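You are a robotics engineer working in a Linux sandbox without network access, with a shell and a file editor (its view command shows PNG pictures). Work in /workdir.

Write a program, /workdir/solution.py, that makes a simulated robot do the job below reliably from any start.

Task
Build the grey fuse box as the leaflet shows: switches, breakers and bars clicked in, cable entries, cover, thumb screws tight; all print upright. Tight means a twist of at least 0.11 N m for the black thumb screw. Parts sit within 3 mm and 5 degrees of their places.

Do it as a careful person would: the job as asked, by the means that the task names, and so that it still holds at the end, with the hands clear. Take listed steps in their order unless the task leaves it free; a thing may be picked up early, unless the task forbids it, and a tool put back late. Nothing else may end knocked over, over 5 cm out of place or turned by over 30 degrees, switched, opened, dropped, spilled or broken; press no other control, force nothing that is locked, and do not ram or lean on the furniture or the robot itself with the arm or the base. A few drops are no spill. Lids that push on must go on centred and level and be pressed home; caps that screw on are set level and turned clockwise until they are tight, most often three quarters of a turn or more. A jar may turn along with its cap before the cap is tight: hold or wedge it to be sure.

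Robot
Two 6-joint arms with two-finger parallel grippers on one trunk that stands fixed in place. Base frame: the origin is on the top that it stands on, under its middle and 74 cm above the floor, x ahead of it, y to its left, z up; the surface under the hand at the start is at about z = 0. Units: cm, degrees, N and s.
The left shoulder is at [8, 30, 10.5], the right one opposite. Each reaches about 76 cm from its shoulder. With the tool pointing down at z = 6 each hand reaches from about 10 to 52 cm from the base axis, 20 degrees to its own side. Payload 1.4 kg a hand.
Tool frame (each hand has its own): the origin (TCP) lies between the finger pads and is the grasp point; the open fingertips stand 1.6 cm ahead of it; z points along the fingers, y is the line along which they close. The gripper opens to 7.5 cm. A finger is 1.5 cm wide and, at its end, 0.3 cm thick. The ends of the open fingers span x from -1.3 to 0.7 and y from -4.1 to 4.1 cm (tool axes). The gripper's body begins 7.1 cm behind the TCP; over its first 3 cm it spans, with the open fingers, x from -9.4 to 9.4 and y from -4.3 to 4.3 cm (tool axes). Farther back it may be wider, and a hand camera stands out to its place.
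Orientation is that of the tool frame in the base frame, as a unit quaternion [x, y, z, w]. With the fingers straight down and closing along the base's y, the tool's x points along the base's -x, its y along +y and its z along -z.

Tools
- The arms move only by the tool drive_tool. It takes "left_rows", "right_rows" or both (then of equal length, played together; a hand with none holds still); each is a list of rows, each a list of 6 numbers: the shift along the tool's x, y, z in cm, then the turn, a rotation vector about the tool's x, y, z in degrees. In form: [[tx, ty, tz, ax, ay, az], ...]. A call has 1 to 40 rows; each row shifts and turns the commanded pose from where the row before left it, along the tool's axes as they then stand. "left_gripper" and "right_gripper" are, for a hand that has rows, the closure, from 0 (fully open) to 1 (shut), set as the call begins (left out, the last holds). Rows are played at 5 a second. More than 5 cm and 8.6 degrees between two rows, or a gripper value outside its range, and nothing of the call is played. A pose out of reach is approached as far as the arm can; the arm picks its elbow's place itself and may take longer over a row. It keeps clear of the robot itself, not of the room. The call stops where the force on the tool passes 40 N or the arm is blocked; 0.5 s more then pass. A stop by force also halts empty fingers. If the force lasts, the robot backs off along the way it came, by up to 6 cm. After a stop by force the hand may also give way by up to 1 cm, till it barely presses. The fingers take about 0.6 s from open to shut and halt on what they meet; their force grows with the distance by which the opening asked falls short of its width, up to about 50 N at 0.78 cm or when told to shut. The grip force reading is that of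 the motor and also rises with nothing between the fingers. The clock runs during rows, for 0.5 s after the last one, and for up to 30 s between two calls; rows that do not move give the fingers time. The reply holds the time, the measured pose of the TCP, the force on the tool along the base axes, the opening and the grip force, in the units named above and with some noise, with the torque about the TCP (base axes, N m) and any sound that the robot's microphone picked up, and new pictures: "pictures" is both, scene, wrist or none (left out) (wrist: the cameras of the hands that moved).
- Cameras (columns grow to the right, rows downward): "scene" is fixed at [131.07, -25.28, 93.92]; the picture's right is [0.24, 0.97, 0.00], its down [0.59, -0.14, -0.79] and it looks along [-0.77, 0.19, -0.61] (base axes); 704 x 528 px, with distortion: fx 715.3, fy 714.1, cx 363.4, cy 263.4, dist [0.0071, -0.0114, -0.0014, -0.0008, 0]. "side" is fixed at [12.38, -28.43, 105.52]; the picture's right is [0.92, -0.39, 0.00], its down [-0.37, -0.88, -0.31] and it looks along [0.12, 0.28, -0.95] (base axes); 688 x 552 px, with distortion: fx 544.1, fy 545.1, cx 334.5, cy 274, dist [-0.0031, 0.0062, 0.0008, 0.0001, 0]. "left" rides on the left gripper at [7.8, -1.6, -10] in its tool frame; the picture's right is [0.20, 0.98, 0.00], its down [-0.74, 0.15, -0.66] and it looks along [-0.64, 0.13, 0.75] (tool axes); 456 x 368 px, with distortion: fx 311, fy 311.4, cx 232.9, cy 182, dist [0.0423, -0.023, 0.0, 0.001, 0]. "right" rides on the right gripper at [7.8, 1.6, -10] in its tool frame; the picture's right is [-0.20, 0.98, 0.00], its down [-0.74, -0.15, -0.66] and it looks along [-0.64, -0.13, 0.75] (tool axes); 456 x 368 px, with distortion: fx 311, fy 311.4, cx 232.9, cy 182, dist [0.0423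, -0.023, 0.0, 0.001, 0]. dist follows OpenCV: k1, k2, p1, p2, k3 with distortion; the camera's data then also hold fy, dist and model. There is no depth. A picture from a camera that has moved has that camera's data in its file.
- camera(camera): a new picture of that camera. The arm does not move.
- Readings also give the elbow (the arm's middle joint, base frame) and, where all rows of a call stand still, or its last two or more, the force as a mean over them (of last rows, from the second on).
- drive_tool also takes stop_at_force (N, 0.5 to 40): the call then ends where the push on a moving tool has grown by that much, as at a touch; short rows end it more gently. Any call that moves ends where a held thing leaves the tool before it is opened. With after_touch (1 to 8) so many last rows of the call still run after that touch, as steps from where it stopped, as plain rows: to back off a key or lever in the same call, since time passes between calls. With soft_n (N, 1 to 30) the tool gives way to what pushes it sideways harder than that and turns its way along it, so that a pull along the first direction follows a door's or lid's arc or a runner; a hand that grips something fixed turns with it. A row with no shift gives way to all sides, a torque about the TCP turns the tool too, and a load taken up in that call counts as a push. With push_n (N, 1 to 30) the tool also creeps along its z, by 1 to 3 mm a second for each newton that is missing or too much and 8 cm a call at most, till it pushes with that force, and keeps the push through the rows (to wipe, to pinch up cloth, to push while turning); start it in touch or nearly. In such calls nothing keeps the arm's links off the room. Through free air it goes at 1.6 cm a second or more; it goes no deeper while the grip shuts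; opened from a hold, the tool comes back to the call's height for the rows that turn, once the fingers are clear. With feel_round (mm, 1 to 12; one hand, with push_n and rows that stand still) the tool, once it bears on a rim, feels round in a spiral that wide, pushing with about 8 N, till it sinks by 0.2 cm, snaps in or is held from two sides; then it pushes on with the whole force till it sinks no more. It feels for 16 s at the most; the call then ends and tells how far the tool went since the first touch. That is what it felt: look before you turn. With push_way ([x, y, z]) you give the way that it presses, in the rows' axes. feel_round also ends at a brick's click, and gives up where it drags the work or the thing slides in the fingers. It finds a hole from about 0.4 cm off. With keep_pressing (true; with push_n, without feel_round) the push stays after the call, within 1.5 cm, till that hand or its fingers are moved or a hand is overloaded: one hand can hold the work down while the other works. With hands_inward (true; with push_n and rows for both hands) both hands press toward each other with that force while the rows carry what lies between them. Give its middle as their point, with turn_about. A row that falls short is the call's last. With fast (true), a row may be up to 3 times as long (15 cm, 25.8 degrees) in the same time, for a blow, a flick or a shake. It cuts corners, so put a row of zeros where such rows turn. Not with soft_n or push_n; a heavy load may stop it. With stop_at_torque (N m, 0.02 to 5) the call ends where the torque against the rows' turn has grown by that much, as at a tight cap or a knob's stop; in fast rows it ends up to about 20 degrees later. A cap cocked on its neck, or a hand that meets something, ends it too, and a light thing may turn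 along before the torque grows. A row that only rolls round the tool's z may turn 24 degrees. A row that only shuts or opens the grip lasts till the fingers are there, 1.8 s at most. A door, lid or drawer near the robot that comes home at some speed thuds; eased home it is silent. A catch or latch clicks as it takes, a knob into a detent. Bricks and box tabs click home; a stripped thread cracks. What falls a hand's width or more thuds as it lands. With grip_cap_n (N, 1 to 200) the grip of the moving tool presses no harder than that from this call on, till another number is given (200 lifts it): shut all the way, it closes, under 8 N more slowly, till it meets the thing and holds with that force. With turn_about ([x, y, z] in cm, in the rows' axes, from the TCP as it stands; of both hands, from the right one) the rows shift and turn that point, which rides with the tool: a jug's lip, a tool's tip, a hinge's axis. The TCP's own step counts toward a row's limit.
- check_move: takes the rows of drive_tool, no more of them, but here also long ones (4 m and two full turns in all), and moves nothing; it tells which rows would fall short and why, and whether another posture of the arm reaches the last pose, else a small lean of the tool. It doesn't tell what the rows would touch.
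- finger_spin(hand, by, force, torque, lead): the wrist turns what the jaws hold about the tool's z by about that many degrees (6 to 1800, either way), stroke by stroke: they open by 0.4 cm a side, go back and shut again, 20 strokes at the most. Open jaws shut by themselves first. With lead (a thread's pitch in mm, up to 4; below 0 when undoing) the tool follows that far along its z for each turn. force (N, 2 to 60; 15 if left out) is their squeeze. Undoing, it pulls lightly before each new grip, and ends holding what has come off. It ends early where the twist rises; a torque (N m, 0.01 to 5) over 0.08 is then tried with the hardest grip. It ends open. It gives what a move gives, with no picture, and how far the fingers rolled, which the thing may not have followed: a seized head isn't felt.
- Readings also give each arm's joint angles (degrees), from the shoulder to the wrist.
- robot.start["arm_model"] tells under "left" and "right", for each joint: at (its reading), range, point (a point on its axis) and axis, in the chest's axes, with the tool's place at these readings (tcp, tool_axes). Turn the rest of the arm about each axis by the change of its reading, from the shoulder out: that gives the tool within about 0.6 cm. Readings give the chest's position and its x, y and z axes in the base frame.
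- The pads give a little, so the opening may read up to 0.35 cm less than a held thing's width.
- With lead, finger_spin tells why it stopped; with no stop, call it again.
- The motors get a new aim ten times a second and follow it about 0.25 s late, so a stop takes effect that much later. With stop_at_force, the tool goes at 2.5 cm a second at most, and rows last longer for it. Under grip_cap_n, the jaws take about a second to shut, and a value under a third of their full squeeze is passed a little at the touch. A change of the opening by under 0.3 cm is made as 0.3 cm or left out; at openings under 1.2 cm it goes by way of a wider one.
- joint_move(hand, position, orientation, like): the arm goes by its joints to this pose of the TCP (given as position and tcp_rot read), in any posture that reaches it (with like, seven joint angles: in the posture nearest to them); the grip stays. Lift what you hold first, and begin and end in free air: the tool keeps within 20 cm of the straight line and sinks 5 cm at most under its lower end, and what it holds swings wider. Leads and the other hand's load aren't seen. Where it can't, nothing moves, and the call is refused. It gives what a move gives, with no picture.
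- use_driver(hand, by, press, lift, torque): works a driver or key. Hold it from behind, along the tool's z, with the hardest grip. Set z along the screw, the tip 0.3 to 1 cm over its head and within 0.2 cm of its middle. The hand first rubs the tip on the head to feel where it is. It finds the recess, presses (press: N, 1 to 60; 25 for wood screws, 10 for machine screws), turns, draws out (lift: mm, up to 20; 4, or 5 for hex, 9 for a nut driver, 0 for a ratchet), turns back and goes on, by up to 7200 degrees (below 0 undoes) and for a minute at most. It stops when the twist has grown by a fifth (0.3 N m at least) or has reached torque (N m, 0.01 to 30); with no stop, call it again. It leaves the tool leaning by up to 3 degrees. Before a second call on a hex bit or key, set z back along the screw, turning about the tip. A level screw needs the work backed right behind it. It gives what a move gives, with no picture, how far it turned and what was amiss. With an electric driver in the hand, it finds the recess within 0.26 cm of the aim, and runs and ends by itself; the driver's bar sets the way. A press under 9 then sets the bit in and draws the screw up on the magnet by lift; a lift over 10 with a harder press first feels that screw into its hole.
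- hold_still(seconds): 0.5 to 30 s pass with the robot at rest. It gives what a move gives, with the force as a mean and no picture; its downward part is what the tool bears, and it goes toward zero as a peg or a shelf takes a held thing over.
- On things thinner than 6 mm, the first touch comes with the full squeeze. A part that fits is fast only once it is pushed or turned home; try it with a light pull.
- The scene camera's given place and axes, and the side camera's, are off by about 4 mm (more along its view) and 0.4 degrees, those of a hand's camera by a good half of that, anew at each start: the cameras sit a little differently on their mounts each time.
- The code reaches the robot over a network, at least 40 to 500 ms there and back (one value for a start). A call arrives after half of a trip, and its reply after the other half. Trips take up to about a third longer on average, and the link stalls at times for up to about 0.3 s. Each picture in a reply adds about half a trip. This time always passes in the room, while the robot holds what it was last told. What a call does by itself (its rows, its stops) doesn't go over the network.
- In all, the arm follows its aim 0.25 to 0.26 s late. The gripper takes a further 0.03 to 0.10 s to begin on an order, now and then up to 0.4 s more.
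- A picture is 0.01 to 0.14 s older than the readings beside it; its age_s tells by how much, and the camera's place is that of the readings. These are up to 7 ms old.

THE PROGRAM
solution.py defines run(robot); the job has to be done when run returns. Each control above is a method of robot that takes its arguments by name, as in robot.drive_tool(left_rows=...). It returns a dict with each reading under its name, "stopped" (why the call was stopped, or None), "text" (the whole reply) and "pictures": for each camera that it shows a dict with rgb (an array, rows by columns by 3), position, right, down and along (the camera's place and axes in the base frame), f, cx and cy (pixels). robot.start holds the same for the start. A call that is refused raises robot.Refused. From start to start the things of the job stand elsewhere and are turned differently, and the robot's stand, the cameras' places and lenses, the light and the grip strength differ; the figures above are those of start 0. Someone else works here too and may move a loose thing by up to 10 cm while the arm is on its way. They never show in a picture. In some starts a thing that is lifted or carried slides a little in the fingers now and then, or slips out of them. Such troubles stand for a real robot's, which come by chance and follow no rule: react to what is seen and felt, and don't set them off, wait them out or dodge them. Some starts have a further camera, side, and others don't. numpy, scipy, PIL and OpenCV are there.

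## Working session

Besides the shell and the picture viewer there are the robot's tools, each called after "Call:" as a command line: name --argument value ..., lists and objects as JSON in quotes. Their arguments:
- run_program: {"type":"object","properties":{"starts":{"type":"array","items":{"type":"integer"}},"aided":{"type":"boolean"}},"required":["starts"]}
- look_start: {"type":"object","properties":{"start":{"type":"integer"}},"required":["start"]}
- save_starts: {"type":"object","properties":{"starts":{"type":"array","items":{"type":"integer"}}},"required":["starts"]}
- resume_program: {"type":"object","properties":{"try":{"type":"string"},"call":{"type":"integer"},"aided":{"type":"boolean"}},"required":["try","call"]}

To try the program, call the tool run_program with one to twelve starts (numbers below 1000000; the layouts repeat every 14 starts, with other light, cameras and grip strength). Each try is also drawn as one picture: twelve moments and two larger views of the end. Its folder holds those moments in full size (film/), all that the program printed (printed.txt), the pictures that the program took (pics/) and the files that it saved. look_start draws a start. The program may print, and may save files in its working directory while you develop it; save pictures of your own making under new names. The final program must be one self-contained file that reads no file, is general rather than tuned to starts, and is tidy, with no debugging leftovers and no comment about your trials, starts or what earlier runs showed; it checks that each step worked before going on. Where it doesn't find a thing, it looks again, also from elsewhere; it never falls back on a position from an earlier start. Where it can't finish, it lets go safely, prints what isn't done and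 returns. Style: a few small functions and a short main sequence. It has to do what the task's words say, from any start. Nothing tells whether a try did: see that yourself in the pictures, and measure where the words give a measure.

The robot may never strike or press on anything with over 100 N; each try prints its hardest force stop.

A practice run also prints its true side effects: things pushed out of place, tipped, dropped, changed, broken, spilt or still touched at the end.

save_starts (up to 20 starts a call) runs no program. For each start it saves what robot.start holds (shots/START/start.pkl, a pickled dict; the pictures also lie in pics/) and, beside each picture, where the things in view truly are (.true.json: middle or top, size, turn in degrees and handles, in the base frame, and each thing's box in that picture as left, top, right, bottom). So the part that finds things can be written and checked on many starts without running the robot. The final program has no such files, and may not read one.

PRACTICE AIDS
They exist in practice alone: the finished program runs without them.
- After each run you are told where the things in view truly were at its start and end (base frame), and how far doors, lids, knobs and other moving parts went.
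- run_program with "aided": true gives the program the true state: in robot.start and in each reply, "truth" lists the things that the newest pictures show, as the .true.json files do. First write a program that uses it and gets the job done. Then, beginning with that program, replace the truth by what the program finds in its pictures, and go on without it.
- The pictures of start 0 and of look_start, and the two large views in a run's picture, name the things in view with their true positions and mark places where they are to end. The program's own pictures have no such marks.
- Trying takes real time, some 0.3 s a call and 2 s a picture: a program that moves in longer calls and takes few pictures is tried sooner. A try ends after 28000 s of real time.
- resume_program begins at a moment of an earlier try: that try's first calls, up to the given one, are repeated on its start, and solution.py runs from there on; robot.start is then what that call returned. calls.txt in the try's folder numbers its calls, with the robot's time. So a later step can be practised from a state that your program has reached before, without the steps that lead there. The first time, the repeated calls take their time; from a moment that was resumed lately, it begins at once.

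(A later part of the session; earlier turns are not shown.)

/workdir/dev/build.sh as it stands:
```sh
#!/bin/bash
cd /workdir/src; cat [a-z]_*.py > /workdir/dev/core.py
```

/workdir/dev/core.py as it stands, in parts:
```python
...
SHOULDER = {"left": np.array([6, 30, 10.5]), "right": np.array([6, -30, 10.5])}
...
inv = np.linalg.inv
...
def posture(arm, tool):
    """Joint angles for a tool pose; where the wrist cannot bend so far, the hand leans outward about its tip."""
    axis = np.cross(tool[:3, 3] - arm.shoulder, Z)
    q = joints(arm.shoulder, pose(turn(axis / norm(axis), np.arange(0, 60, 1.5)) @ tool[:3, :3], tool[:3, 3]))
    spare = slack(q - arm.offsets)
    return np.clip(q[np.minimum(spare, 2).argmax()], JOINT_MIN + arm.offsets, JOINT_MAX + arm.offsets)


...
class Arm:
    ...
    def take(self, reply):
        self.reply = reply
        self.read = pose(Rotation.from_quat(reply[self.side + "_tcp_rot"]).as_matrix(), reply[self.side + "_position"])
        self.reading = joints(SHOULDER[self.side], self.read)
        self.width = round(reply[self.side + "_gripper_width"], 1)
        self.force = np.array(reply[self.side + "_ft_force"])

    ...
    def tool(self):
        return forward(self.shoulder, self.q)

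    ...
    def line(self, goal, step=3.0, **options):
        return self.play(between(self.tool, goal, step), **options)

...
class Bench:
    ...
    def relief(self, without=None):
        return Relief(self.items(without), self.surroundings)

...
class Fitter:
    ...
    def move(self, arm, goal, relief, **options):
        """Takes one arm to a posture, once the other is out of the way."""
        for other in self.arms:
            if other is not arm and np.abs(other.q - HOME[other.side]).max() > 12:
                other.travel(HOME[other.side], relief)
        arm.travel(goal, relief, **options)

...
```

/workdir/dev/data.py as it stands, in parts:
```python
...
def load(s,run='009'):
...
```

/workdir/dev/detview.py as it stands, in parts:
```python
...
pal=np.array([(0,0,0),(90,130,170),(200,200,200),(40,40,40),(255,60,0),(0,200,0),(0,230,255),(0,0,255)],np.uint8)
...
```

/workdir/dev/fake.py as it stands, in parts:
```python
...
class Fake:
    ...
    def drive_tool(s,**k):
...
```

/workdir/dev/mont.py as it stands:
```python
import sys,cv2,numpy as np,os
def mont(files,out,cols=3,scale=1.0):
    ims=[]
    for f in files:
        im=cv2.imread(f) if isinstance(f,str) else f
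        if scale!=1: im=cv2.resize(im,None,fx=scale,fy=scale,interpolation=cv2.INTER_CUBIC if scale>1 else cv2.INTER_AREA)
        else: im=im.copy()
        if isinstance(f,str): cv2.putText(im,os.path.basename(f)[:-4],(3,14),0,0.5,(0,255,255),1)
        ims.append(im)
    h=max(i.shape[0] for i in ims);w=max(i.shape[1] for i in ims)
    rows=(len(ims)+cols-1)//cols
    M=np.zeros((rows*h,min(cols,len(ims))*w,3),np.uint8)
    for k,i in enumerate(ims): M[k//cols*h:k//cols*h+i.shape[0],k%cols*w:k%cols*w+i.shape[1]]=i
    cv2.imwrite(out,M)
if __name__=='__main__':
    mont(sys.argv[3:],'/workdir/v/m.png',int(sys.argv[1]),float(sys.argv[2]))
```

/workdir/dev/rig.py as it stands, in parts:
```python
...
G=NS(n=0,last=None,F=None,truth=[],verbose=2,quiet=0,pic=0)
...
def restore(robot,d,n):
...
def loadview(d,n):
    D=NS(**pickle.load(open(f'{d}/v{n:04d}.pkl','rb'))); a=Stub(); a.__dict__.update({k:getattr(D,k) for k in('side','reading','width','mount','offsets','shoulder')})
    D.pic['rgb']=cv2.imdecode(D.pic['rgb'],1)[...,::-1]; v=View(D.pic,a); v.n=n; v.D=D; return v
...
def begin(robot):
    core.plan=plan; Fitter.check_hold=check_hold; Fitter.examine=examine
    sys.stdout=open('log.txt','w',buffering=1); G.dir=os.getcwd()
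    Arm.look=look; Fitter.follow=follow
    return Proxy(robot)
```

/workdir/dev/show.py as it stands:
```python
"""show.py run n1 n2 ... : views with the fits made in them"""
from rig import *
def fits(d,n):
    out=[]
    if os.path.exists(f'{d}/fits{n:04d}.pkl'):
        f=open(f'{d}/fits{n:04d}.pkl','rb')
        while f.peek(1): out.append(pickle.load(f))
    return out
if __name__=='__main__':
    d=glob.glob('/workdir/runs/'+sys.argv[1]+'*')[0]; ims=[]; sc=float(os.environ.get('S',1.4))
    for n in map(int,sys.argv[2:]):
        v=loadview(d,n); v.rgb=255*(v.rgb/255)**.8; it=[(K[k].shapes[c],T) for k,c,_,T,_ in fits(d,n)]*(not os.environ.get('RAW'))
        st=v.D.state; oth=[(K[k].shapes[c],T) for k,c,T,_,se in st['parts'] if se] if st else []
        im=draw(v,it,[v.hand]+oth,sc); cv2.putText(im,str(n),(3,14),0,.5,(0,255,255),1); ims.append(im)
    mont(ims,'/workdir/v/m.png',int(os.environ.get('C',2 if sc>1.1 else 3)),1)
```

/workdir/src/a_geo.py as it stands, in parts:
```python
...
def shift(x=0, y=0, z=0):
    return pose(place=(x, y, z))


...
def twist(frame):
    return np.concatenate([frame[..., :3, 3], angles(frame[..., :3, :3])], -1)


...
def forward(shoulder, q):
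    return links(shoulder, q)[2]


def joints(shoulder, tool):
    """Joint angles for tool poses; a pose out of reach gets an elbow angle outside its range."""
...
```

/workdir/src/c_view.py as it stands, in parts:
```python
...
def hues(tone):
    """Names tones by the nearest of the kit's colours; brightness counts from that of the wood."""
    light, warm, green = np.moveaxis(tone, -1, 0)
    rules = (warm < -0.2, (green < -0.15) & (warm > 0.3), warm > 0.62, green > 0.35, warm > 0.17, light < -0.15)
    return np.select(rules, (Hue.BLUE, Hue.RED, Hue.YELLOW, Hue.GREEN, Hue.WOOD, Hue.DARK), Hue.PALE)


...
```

```bash
cd /workdir; grep -E "plan|press|heard|Trouble|Error|examined" runs/013_start1/log.txt | cut -c1-230
```

```text
 examined v86 black switch 0.73 [41.78 16.91  4.94] moved [0.13 0.14 0.04] t1 TRUE black tri [41.5, 16.6, 5.0] y-90 t0
 plan black switch c7 l w4.5 (42,17 t1) T20 p0.6 | l w4.5 (36,3 t1) T20 p0.6
 plan black switch c6 l w4.7 (36,3 t1) T20 p0.3
   before press [ 0.07 -0.01  0.14 -0.   -0.07 -0.01]
   #113 175s l15 [ 8.81 -4.69  9.71] {'stop_at_force': 24} at [36.24  3.13  8.88] F [-0.3  0.3  1.6] w 4.47 heard: snap stopped in row 10 (touch) 
   after press True [ 0.08 -0.05 -0.12 -0.22  0.16 -0.21]
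 examined v120 blue breaker 0.71 [28.72 25.63  4.84] moved [0.1  0.2  0.23] t1 TRUE blue circ [28.5, 25.2, 5.0] y-90 t0
 plan blue breaker c9 l w4.5 (29,26 t1) T19 p0.9 | l w4.5 (36,0 t0) T20 p0.2
 plan blue breaker c7 l w4.6 (36,0 t0) T20 p0.2
   before press [ 0.09  0.12  0.48  0.38 -0.5   0.03]
   #148 226s l15 [10.82 -5.54 14.43] {'stop_at_force': 34} at [36.14 -0.25  9.19] F [-0.6  0.2  2.6] w 4.44 heard: snap stopped in row 11 (touch) 
   after press True [ 0.2  -0.1  -0.17 -0.15 -0.42 -0.21]
 examined v155 blue breaker 0.77 [28.79 15.88  4.86] moved [0.2  0.03 0.12] t0 TRUE blue circ [28.5, 15.6, 5.0] y-90 t0
 plan blue breaker c9 l w4.5 (29,16 t0) T20 p0.9 | l w4.5 (36,-2 t0) T20 p0.2
 plan blue breaker c7 l w4.6 (36,-2 t0) T20 p0.2
   before press [ 0.14  0.03  0.42  0.08 -0.22  0.03]
   #183 272s l15 [ 9.24 -4.34 11.2 ] {'stop_at_force': 24} at [36.11 -2.01  9.08] F [1.1 0.3 1.6] w 4.44 heard: snap stopped in row 11 (touch) 
   after press True [ 0.16 -0.18 -0.25 -0.4  -0.06 -0.04]
 examined v190 blue breaker 0.69 [28.69 30.38  4.82] moved [0.15 0.24 0.22] t1 TRUE blue circ [28.5, 30.0, 5.0] y-90 t0
 plan blue breaker c10 l w4.5 (29,30 t1) T20 p0.9 | l w4.5 (36,-3 t0) T20 p0.2
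 plan blue breaker c7 l w4.6 (36,-3 t0) T20 p0.2
   before press [ 0.02  0.07  0.48  0.44 -0.46  0.11]
   #218 318s l15 [ 9.54 -4.22 11.73] {'stop_at_force': 24} at [36.1  -3.75  9.25] F [ 0.4 -0.9  1.9] w 4.44 heard: snap stopped in row 10 (touch) 
   after press True [-0.01  0.06 -0.03  0.02 -0.21  0.13]
 examined v225 yellow breaker 0.62 [28.78 20.74  4.86] moved [0.28 0.19 0.31] t0 TRUE yellow ci [28.5, 20.4, 5.0] y-90 t0
 plan yellow breaker c10 l w4.5 (29,21 t0) T30 p0.8 | l w4.5 (36,-5 t0) T30 p0.2
 plan yellow breaker c7 l w4.6 (36,-5 t0) T30 p0.2
   before press [ 0.12  0.08  0.43  0.28 -0.45  0.06]
   #254 364s l15 [10.27 -3.94  7.06] {'stop_at_force': 14} at [36.12 -5.42  9.21] F [-4.2  3.7 -1.3] w 4.44 heard: snap stopped in row 8 (touch) 
   after press True [ 0.14  0.03 -0.06 -0.19 -0.1  -0.06]
 examined v261 yellow breaker 0.59 [28.63 35.18  4.88] moved [0.07 0.27 0.18] t1 TRUE yellow ci [28.5, 34.8, 5.0] y-90 t0
 plan yellow breaker c11 l w4.5 (29,35 t1) T19 p0.9 | l w4.5 (36,-7 t0) T20 p0.2
 plan yellow breaker c9 l w4.6 (36,-7 t0) T20 p0.2
   before press [ 0.24 -0.02  3.01 -0.09  0.72 -0.32]
   after press False [-0.05 -0.57  0.6  -1.3   3.11 -0.56]
 examined v288 blue bar 0.77 [49.99 24.39  1.98] moved [ 0.16  0.19 -0.  ] t90 TRUE blue neut [49.7, 24.1, 1.9] y-125 t90
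 plan blue bar c32 l w2.6 (50,24 t90) T0 p0.2 | l w2.6 (37,30 t90) T0 p0.2 | l w7.0 (37,30 t90) T50 p0.1 | l w7.0 (31,34 t0) T40 p0.1 | l w1.4 (31,34 t0) T10 p0.6 | l w1.4 (43,6 t0) T10 p0.1
    raise Trouble(f"the {part.kind.name} is not in the fingers")
core.Trouble: the bar is not in the fingers
 examined v304 blue bar 0.00 [49.8  23.92  1.97] moved [ 0.   -0.17 -0.02] t90 TRUE blue neut [51.3, 23.1, 1.5] y-120 t75
 plan blue bar c32 l w2.6 (50,24 t90) T1 p0.2 | l w2.6 (37,30 t90) T0 p0.2 | l w7.0 (37,30 t90) T50 p0.1 | l w7.0 (31,34 t0) T40 p0.1 | l w1.4 (31,34 t0) T10 p0.6 | l w1.4 (43,6 t0) T10 p0.1
    raise Trouble(f"the {part.kind.name} has moved")
core.Trouble: the bar has moved
 examined v310 blue bar 0.00 [49.83 24.07  1.91] moved [-0.09 -0.03 -0.08] t90 TRUE blue neut [51.3, 23.1, 1.5] y-120 t75
 plan blue bar c32 l w2.6 (50,24 t90) T2 p0.2 | l w2.6 (37,30 t90) T0 p0.2 | l w7.0 (37,30 t90) T50 p0.1 | l w7.0 (31,34 t0) T40 p0.1 | l w1.4 (31,34 t0) T10 p0.6 | l w1.4 (43,6 t0) T10 p0.1
    raise Trouble(f"the {part.kind.name} has moved")
core.Trouble: the bar has moved
 examined v316 blue bar 0.58 [50.09 33.21  1.95] moved [ 0.06 -0.11  0.14] t91 TRUE green ear [49.9, 33.3, 1.9] y3 t90
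 plan blue bar c33 l w7.0 (50,33 t91) T2 p0.2 | l w7.0 (38,29 t90) T0 p0.2 | l w7.0 (38,29 t90) T50 p0.1 | l w7.0 (32,33 t0) T40 p0.1 | l w1.4 (32,33 t0) T10 p0.6 | l w1.4 (43,-3 t0) T10 p0.1
 plan blue bar c31 l w7.1 (44,31 t90) T0 p0.1 | l w7.0 (44,31 t90) T50 p0.1 | l w7.0 (32,33 t0) T40 p0.1 | l w1.4 (32,33 t0) T10 p0.6 | l w1.4 (43,-3 t0) T10 p0.1
 examined v337 blue bar 0.63 [44.3  31.73  1.93] moved [0.   0.33 0.04] t90 TRUE green ear [44.1, 31.4, 1.9] y-139 t90
 plan blue bar c24 l w7.0 (44,32 t90) T50 p0.2 | l w7.0 (32,33 t0) T40 p0.1 | l w1.4 (32,33 t0) T10 p0.6 | l w1.4 (43,-3 t0) T10 p0.1
 plan blue bar c19 l w7.1 (32,33 t0) T40 p0.1 | l w1.4 (32,33 t0) T10 p0.6 | l w1.4 (43,-3 t0) T10 p0.1
 examined v360 green bar 0.44 [32.31 33.08  2.56] moved [ 0.12 -0.14 -0.23] t2 TRUE green ear [32.2, 33.0, 2.5] y20 t0
 plan green bar c13 l w1.4 (32,33 t2) T9 p0.6 | l w1.4 (43,-3 t0) T10 p0.1
 plan green bar c12 l w1.5 (43,-3 t0) T9 p0.1
   before press [ 0.07  0.07  0.3   0.43 -0.12 -0.05]
   #382 572s l15 [ 5.1  -3.89 14.79] {'stop_at_force': 24} at [42.73 -2.37  4.26] F [ 2.  -2.1  2.7] w 1.3 heard: snap stopped in row 10 (touch) 
   after press True [ 0.09  0.09  0.13  0.52 -0.37  0.03]
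 examined v390 black cable entry 0.76 [22.58 -5.75  2.65] moved [0.07 0.06 0.17] t0 TRUE black cab [22.5, -6.0, 2.6] y-13 t0
 plan black cable entry c6 l w1.4 (23,-6 t0) T10 p0.6 | l w1.4 (27,4 t0) T10 p0.4
 plan black cable entry c5 l w1.5 (27,4 t0) T10 p0.4
   before press [ 0.    0.12  0.3   0.09 -0.02  0.12]
   after press False [ 0.1  -0.03 -0.2  -0.51 -0.35 -0.42]
 examined v429 black cable entry 0.58 [26.91  4.14  3.35] moved [0.09 0.07 0.01] t1 TRUE black cab [26.7, 4.0, 3.4] y-90 t0
 plan black cable entry c6 l w1.4 (27,4 t1) T10 p0.4 | l w1.4 (27,-4 t0) T10 p0.4
 plan black cable entry c5 l w1.5 (27,-4 t0) T10 p0.6
   before press [-0.18 -0.15  2.68  0.03 -0.13  0.06]
   after press False [-0.25 -0.14  2.52  0.35  1.34  0.03]
 examined v462 white cover 0.83 [ 39.56 -26.12   3.34] moved [ 0.06 -0.08  0.1 ] t0 TRUE white fus [39.5, -26.0, 3.3] y-90 t0
 plan white cover c7 r w1.0 (40,-26 t0) T10 p0.5 | r w1.0 (36,-0 t0) T10 p0.5
 plan white cover c6 r w1.4 (36,-0 t0) T10 p0.3
   before press [ 0.35 -0.48  2.59 -0.31  0.18  0.  ]
   after press False [ 0.31 -1.07  1.69 -3.9   1.23 -1.38]
```

```bash
cd /workdir; awk '/examined v261/,/examined v304/' runs/013_start1/log.txt | cut -c1-170 | tail -36; S=1.0 dev/py dev/show.py 013 290 293 304 316 337 360
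```

```text
  v277 fit yellow breaker 0.67 at [36.08 -7.4   9.47] moved [-0. -0.  0.] [-0.1  0.  -0.1] TRUE yellow ci [36.0, -7.6, 9.2] y-90 t1
  v277 fit  box 0.70 at [36.17  0.1   4.48] moved [-0.01 -0.01 -0.01] [-0. -0. -0.] TRUE grey fuse [36.0, 0.0, 4.2] y-90 t0
   #278 396s l3 [ 1.4  -0.05  3.01] {'stop_at_force': 13} at [36.12 -7.82 12.34] F [-2.4  2.9 -2.3] w 4.44 stopped in row 1 (touch) 
   before press [ 0.24 -0.02  3.01 -0.09  0.72 -0.32]
   #279 399s l15 [ 5.41 -1.9   8.69] {'stop_at_force': 14} at [35.82 -7.85 10.12] F [ 1.3 -0.7  0.3] w 4.44 stopped in row 9 (touch) 
   #280 404s l15 [ 7.28 -1.94 13.45] {'stop_at_force': 24} at [35.76 -7.88 10.08] F [ 3.3 -2.7  2.8] w 4.44 stopped in row 10 (touch) 
   #281 410s l15 [ 9.48 -2.84 18.06] {'stop_at_force': 34} at [35.72 -7.85  9.92] F [-5.8  4.1  1.2] w 4.44 stopped in row 10 (touch) 
   after press False [-0.05 -0.57  0.6  -1.3   3.11 -0.56]
   #282 412s l3 [0. 0. 0.] {'left_gripper': 0.09333333333333338} at [35.66 -7.93  9.98] F [ 1.9 -1.6  2.1] w 6.84 
   #283 413s l4 [ 0.04  0.13 -4.51]  at [35.53 -6.52 12.92] F [ 7.2 -9.6  2.9] w 6.84 
  v284 fit yellow breaker 0.33 at [35.62 -7.23  6.42] moved [-0.01  0.01 -0.19] [-0.2 -0.2 -1.1] TRUE yellow ci [35.4, -7.3, 5.9] y-89 t7
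== ck 283 blue bar
   #285 417s l13 [24.74  8.    5.85] {'left_gripper': 0.0} at [48.97 20.98  9.78] F [ 2.3 -2.   2.4] w 7.5 
   #287 419s l5 [ 3.12 -2.67  1.49] {'left_gripper': 0.0} at [47.56 25.21  8.97] F [ 6.9 -2.3  1.9] w 7.5 
 examined v288 blue bar 0.77 [49.99 24.39  1.98] moved [ 0.16  0.19 -0.  ] t90 TRUE blue neut [49.7, 24.1, 1.9] y-125 t90
 plan blue bar c32 l w2.6 (50,24 t90) T0 p0.2 | l w2.6 (37,30 t90) T0 p0.2 | l w7.0 (37,30 t90) T50 p0.1 | l w7.0 (31,34 t0) T40 p0.1 | l w1.4 (31,34 t0) T10 p0.6 | l w1.
   #289 428s l19 [-1.85 -4.15  1.37] {'left_gripper': 0.36} at [49.64 24.35  7.53] F [ 1.4 -0.8  0.5] w 4.8 
  v290 fit blue bar 0.98 at [49.83 24.24  1.98] moved [-0.16 -0.15  0.  ] [-0.1  0.  -0. ] TRUE blue neut [49.7, 24.1, 1.9] y-125 t90
   #291 430s l2 [ 0.37 -0.16  2.35] {'stop_at_force': 12} at [49.55 24.19  5.22] F [ 0.3  0.3 -0.3] w 4.8 
   #292 431s l1 [ 0.11 -0.13  0.05] {'stop_at_force': 12} at [49.65 24.08  5.04] F [ 4.9  0.8 -0.5] w 4.8 
   #293 432s l1 [ 0.08  0.02 -0.13] {'stop_at_force': 12} at [49.63 23.9   4.89] F [2.9 0.2 1.1] w 4.8 
   #294 433s l1 [-0.08  0.11 -0.27] {'stop_at_force': 12} at [49.57 23.94  5.03] F [-0.4  0.3 -1.5] w 4.8 
  v295 fit blue bar 0.99 at [49.8  24.09  2.  ] moved [-0.04 -0.15  0.01] [ 0.1 -0.1 -0.2] TRUE blue neut [49.7, 24.1, 1.9] y-125 t90
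   #296 435s l2 [ 0.12 -0.05  2.05] {'stop_at_force': 12} at [49.77 23.91  3.56] F [1.6 0.3 1.7] w 4.8 
   #297 436s l1 [0.17 0.15 0.58] {'stop_at_force': 12} at [49.42 23.81  2.89] F [ 3.2 -0.5  0.9] w 4.8 
   #298 437s l1 [-0.13 -0.07 -0.09] {'stop_at_force': 12} at [49.57 23.9   3.08] F [-7.4  0.1 -2.4] w 4.8 
   #299 439s l3 [0. 0. 0.] {'left_gripper': 1.0} at [49.62 23.84  3.06] F [0.6 0.  0.2] w 2.51 
   #300 440s l3 [-0.09  0.02 -3.  ]  at [49.58 23.87  5.95] F [-2.3  0.4 -1.1] w 0.0 stopped in row 3 (left hand): the held thing left the tool; the commanded pose is now
Traceback (most recent call last):
  File "/workdir/dev/core.py", line 1116, in check_hold
    raise Trouble(f"the {part.kind.name} is not in the fingers")
core.Trouble: the bar is not in the fingers
== ck 300 blue bar
   #301 442s l6 [-1.73  1.32 -3.17] {'left_gripper': 0.0} at [49.16 26.87  8.3 ] F [0.7 0.5 0.5] w 7.5 
   #303 445s l6 [3.52 0.32 0.12] {'left_gripper': 0.0} at [47.5  23.44  9.32] F [8.3 0.6 1.7] w 7.5 
 examined v304 blue bar 0.00 [49.8  23.92  1.97] moved [ 0.   -0.17 -0.02] t90 TRUE blue neut [51.3, 23.1, 1.5] y-120 t75Traceback (most recent call last):
  File "/workdir/dev/show.py", line 12, in <module>
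    v=loadview(d,n); v.rgb=255*(v.rgb/255)**.8; it=[(K[k].shapes[c],T) for k,c,_,T,_ in fits(d,n)]*(not os.environ.get('RAW'))
  File "/workdir/dev/rig.py", line 48, in loadview
    D=NS(**pickle.load(open(f'{d}/v{n:04d}.pkl','rb'))); a=Stub(); a.__dict__.update({k:getattr(D,k) for k in('side','reading','width','mount','offsets','shoulder')})
                       ~~~~^^^^^^^^^^^^^^^^^^^^^^^^^^
FileNotFoundError: [Errno 2] No such file or directory: '/workdir/runs/013_start1/v0293.pkl'
```

View /workdir/v/m.png

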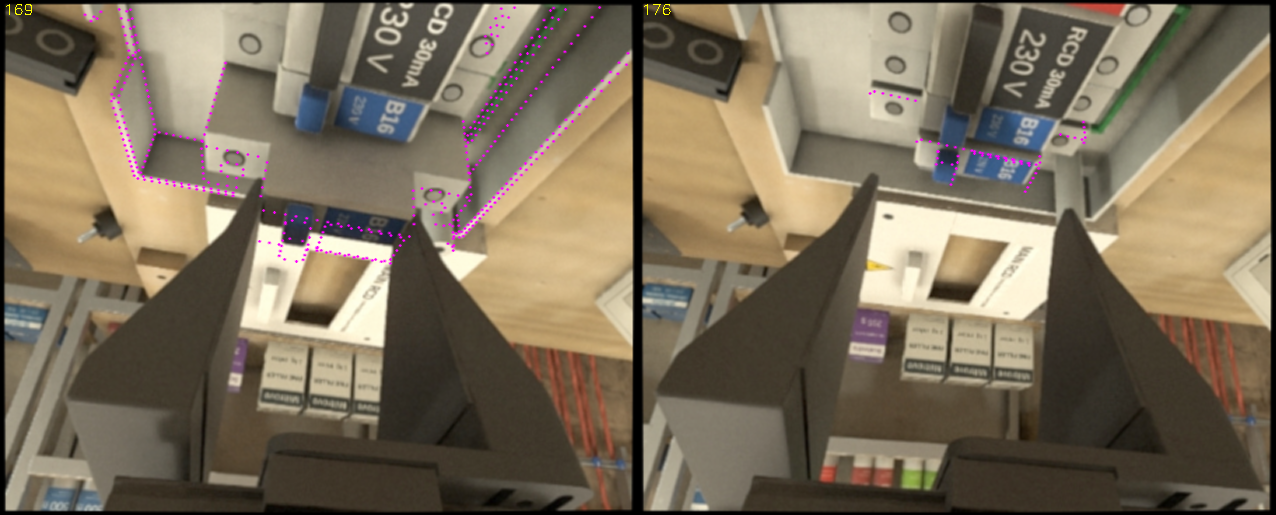

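```bash
cd /workdir; cat > dev/t.py <<'E'
from rig import *
from detview import pal
d='/workdir/runs/013_start1'; ims=[]
for n in (314,316,337,360):
    v=loadview(d,n); ims+= [v.rgb[...,::-1].astype(np.uint8),pal[v.hue]]
mont([cv2.resize(i,None,fx=.7,fy=.7) for i in ims],'/workdir/v/m.png',4,1)
E
dev/py dev/t.py;  awk '/examined v261/,/#278/' runs/013_start1/log.txt | cut -c1-170 | tail -14
```

```text
   #269 383s l3 [0. 0. 0.] {'left_gripper': 1.0} at [28.34 34.85  8.32] F [ 0.7 -0.8  0.5] w 4.44 
   #270 385s l3 [-0.93 -0.04 -2.85]  at [28.34 34.92 11.04] F [-1.1 -0.1 -4.2] w 4.44 
  v271 fit yellow breaker 0.66 at [28.47 34.96  7.52] moved [-0.02  0.08 -0.02] [0.1 0.3 0. ] TRUE yellow ci [28.5, 34.9, 7.7] y-90 t0
 plan yellow breaker c9 l w4.6 (36,-7 t0) T20 p0.2
   #272 391s l19 [-40.28   7.98  11.46]  at [35.97 -8.31 13.2 ] F [-4.4  5.9 -5.5] w 4.44 
  v273 fit yellow breaker 0.67 at [35.96 -7.89  9.89] moved [-0.01  0.02  0.05] [-1.1  0.   0.1] TRUE yellow ci [36.0, -7.9, 9.6] y-90 t0
  v273 fit  box 0.78 at [36.07  0.    4.51] moved [ 0.   -0.08  0.06] [-0.1 -0.  -0.1] TRUE grey fuse [36.0, 0.0, 4.2] y-90 t0
   #274 392s l1 [0.65 0.03 0.26] {'stop_at_force': 13} at [36.05 -8.06 12.97] F [-2.4  3.3 -2.7] w 4.44 stopped in row 1 (touch) 
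  v275 fit yellow breaker 0.68 at [36.03 -7.6   9.65] moved [-0.    0.02 -0.01] [ 0.8  0.1 -0.1] TRUE yellow ci [35.9, -7.8, 9.3] y-90 t1
  v275 fit  box 0.78 at [36.18  0.11  4.49] moved [ 0.11  0.11 -0.02] [-0.1  0.   0.2] TRUE grey fuse [36.0, 0.0, 4.2] y-90 t0
   #276 394s l1 [0.48 0.09 0.08] {'stop_at_force': 13} at [36.1  -7.88 12.79] F [-3.   3.3 -2.8] w 4.44 stopped in row 1 (touch) 
  v277 fit yellow breaker 0.67 at [36.08 -7.4   9.47] moved [-0. -0.  0.] [-0.1  0.  -0.1] TRUE yellow ci [36.0, -7.6, 9.2] y-90 t1
  v277 fit  box 0.70 at [36.17  0.1   4.48] moved [-0.01 -0.01 -0.01] [-0. -0. -0.] TRUE grey fuse [36.0, 0.0, 4.2] y-90 t0
   #278 396s l3 [ 1.4  -0.05  3.01] {'stop_at_force': 13} at [36.12 -7.82 12.34] F [-2.4  2.9 -2.3] w 4.44 stopped in row 1 (touch) 
```

View /workdir/v/m.png

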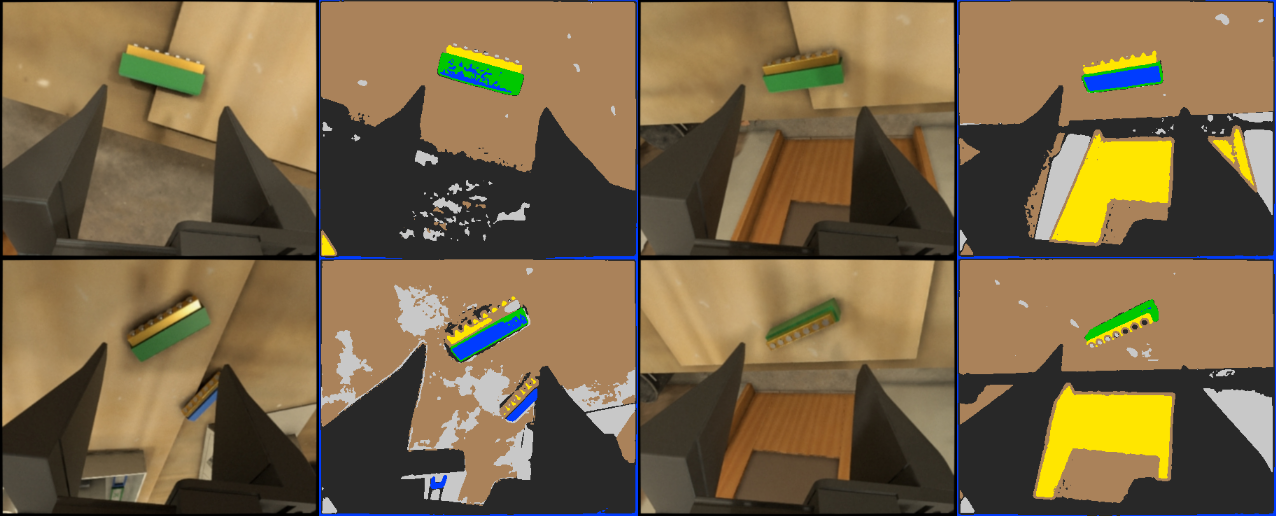

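```bash
cd /workdir; sed -i 's/rules = (warm < -0.2, (green/rules = (warm < -np.maximum(0.2, green), (green/' src/c_view.py; bash dev/build.sh; cat > dev/exp3.py <<'E'
from rig import *
def run(robot):
    robot=begin(robot); F=restore(robot,'/workdir/runs/010_start1',82); B=F.bench; G.verbose=1
    rng=np.random.default_rng(0); out=[]
    for A,T in ((F.arms[0],tool((36,-5,14),130,-20)),(F.arms[1],tool((25,-12,10),20,10))):
        F.move(A,posture(A,T),B.relief()); sh=SHOULDER[A.side]
        r=A.line(shift(z=1)@A.tool,.5,stop_at_force=.5); print(r['text'][-400:])
        cmd=A.read; q0=joints(sh,cmd); rec=[]
        def go(qs,**k):
            nonlocal cmd
            rows=[]
            for q in qs: T=forward(sh,q); rows.append(twist(inv(cmd)@T).tolist()); cmd=T
            A.take(robot.drive_tool(**{A.side+'_rows':rows},**k)); rec.append((np.array(qs),A.reading,A.force))
        q=q0.copy()
        for k in range(45):
            q=q0+.6*(q-q0)+rng.normal(size=6)*(.5,.5,.5,1,1,1)*rng.choice((.2,.6,1.5)); go([q] if k%3 else [q,q,q])
        for k in range(15):
            q=q0+rng.normal(size=6)*(.5,.5,.5,1,1,1); a=np.array((1,1,1,1.5,1.5,1.5))
            go([q+a*x for x in (.8,-.6,.45,-.3,.2,-.1,0)])
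        out.append((A.side,q0,rec))
    pickle.dump(out,open('fric.pkl','wb'))
E
```

```text
(no output)
```

Call:
resume_program --try "010_start1" --call 82

```text
start 1: the program ran to its end; ended at 304 s after 125 calls; force stops 0; side effects: none; picture: runs/014_start1/film.png
truly, at the start (base frame, cm): black cable entry middle [22.5, -6.0, 2.6], turned -13.0 degrees; black cable entry middle [16.6, -5.3, 1.4], turned 131.0 degrees; white fuse box cover middle [39.5, -26.0, 3.3], turned -90.0 degrees; red main switch middle [41.5, 23.6, 5.0], turned -90.0 degrees; black trip switch middle [41.5, 16.6, 5.0], turned -90.0 degrees; blue circuit breaker middle [28.5, 15.6, 5.0], turned -90.0 degrees; blue circuit breaker middle [28.5, 25.2, 5.0], turned -90.0 degrees; blue circuit breaker middle [28.5, 30.0, 5.0], turned -90.0 degrees; yellow circuit breaker middle [28.5, 20.4, 5.0], turned -90.0 degrees; yellow circuit breaker middle [28.5, 34.8, 5.0], turned -90.0 degrees; blue neutral bar middle [49.7, 24.1, 1.9], turned -125.0 degrees; green earth bar middle [49.9, 33.3, 1.9], turned 3.0 degrees; black thumb screw middle [13.6, -12.1, 1.3], turned 14.0 degrees; black thumb screw middle [20.5, -24.2, 1.9], turned 28.0 degrees; grey fuse box middle [36.0, 0.0, 4.2], turned -90.0 degrees; fuse box kit board middle [36.0, 0.0, 1.5], turned -90.0 degrees
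truly, at the end (base frame, cm): black cable entry middle [22.5, -6.0, 2.6], turned -13.0 degrees; black cable entry middle [16.6, -5.3, 1.4], turned 131.0 degrees; white fuse box cover middle [39.5, -26.0, 3.3], turned -90.0 degrees; red main switch middle [36.0, 6.3, 5.7], turned -90.0 degrees; black trip switch middle [41.5, 16.6, 5.0], turned -90.0 degrees; blue circuit breaker middle [28.5, 15.6, 5.0], turned -90.0 degrees; blue circuit breaker middle [28.5, 25.2, 5.0], turned -90.0 degrees; blue circuit breaker middle [28.5, 30.0, 5.0], turned -90.0 degrees; yellow circuit breaker middle [28.5, 20.4, 5.0], turned -90.0 degrees; yellow circuit breaker middle [28.5, 34.8, 5.0], turned -90.0 degrees; blue neutral bar middle [49.7, 24.1, 1.9], turned -125.0 degrees; green earth bar middle [49.9, 33.3, 1.9], turned 3.0 degrees; black thumb screw middle [13.6, -12.1, 1.3], turned 14.0 degrees; black thumb screw middle [20.5, -24.2, 1.9], turned 28.0 degrees; fuse box kit board middle [36.0, 0.0, 1.5], turned -90.0 degrees; grey fuse box middle [36.0, 0.0, 4.2], turned -90.0 degrees
```

```bash
cd /workdir; grep -v "^   #" runs/014_start1/log.txt | tail -4 | cut -c1-400; cat > dev/t.py <<'E'
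from dv import *
import matplotlib
E
cat > dev/t.py <<'E'
from dv import *
out=pickle.load(open('/workdir/runs/014_start1/fric.pkl','rb'))
im=np.full((640,1320,3),255,np.uint8)
for r,(side,q0,rec) in enumerate(out):
    C=np.array([x[0][-1] for x in rec]); R=np.array([x[1] for x in rec]); print(side,q0.round())
    print(' dither err mean',(R-C)[45:].mean(0),'sd',(R-C)[45:].std(0)); print(' plain err mean',(R-C)[:45].mean(0),'sd',(R-C)[:45].std(0))
    for j in range(6):
        ox,oy=110+220*j,160+320*r; k=50
        cv2.line(im,(ox-105,oy),(ox+105,oy),(0,0,0)); cv2.line(im,(ox,oy-150),(ox,oy+150),(0,0,0))
        cv2.line(im,(ox-100,oy+100),(ox+100,oy-100),(200,200,200))
        for i in range(1,45):
            x=C[i,j]-R[i-1,j]; y=R[i,j]-R[i-1,j]
            cv2.circle(im,(int(ox+np.clip(x*k,-108,108)),int(oy-y*k)),2,(255,0,0) if i%3 else (0,0,255),-1)
cv2.imwrite('/workdir/v/m.png',im)
E
dev/py dev/t.py
```

```text
right joints allow a turn about the tool's z of: [100.0, -150.0]
chest position: [0.01, -0.01, 10.5]
chest axes: [[1.0, 0.0, 0.0], [0.0, 1.0, 0.0], [0.0, 0.0, 1.0]]
stopped in row 2 (right hand): the force on the tool changed by as much as was asked; the commanded pose now lies on the row's line, as far along as the tool got
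left [-50.  16.  94.  54.  -2. 118.]
 dither err mean [-1.35  0.35 -0.39  1.31  0.31 -4.34] sd [0.1  0.22 0.22 0.2  0.12 0.14]
 plain err mean [-0.91  0.55 -0.15  0.97 -0.37 -1.27] sd [0.39 0.54 0.54 1.09 0.47 1.33]
right [ 41.  -3. 112.  60.   0.  20.]
 dither err mean [ 0.25  0.21 -0.83  0.82  0.28  0.43] sd [0.12 0.12 0.17 0.12 0.13 0.15]
 plain err mean [ 0.28  0.23 -0.64  0.71  0.25  0.51] sd [0.14 0.22 0.27 0.24 0.28 0.23]
```

View /workdir/v/m.png

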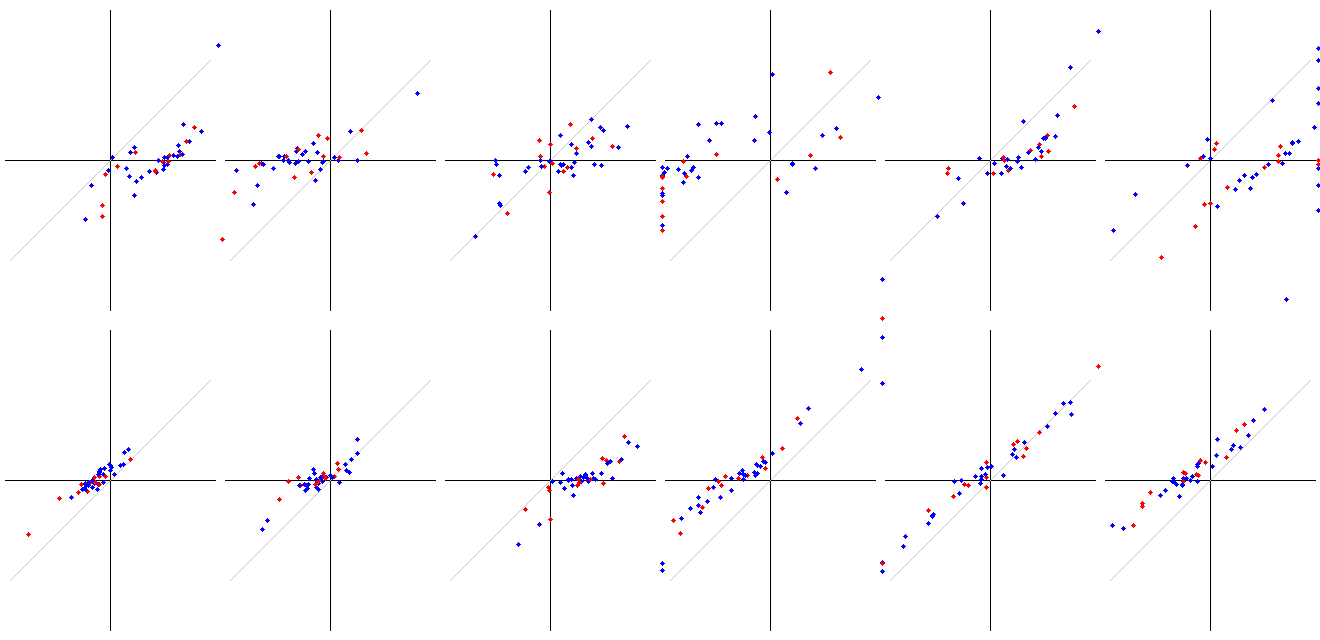

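```bash
cd /workdir; cat > dev/t.py <<'E'
from dv import *
out=pickle.load(open('/workdir/runs/014_start1/fric.pkl','rb'))
side,q0,rec=out[1]; sh=SHOULDER[side]
C=np.array([x[0][-1] for x in rec]); R=np.array([x[1] for x in rec])
for sl in (slice(0,45),slice(45,60)):
    e=forward(sh,R[sl])[:,:3,3]-forward(sh,C[sl])[:,:3,3]; print(e.mean(0),e.std(0))
for j in range(6):
    best=[]
    for b in np.arange(0,.8,.03):
      for m in np.arange(-1,1,.03):
        p=np.clip(R[0:44,j],C[1:45,j]+m-b,C[1:45,j]+m+b); best.append(((p-R[1:45,j]).std(),abs((p-R[1:45,j]).mean()),b,m))
    print(j,np.array(min(best,key=lambda x:x[0]+x[1])))
P=np.array([np.clip(R[i-1],C[i]+(.28,.23,-.64,.71,.25,.51)-np.array((.1,.25,.35,.2,.2,.15)),C[i]+(.28,.23,-.64,.71,.25,.51)+np.array((.1,.25,.35,.2,.2,.15))) for i in range(1,45)])
e=forward(sh,R[1:45])[:,:3,3]-forward(sh,P)[:,:3,3]; print(e.std(0))
E
dev/py dev/t.py
```

```text
[-0.06  0.07  0.18] [0.11 0.12 0.13]
[-0.01  0.07  0.27] [0.06 0.05 0.06]
0 [0.11 0.   0.09 0.29]
1 [0.12 0.   0.3  0.26]
2 [ 0.17  0.01  0.27 -0.64]
3 [0.13 0.01 0.24 0.74]
4 [0.16 0.   0.3  0.29]
5 [0.14 0.   0.21 0.56]
[0.07 0.06 0.06]
```

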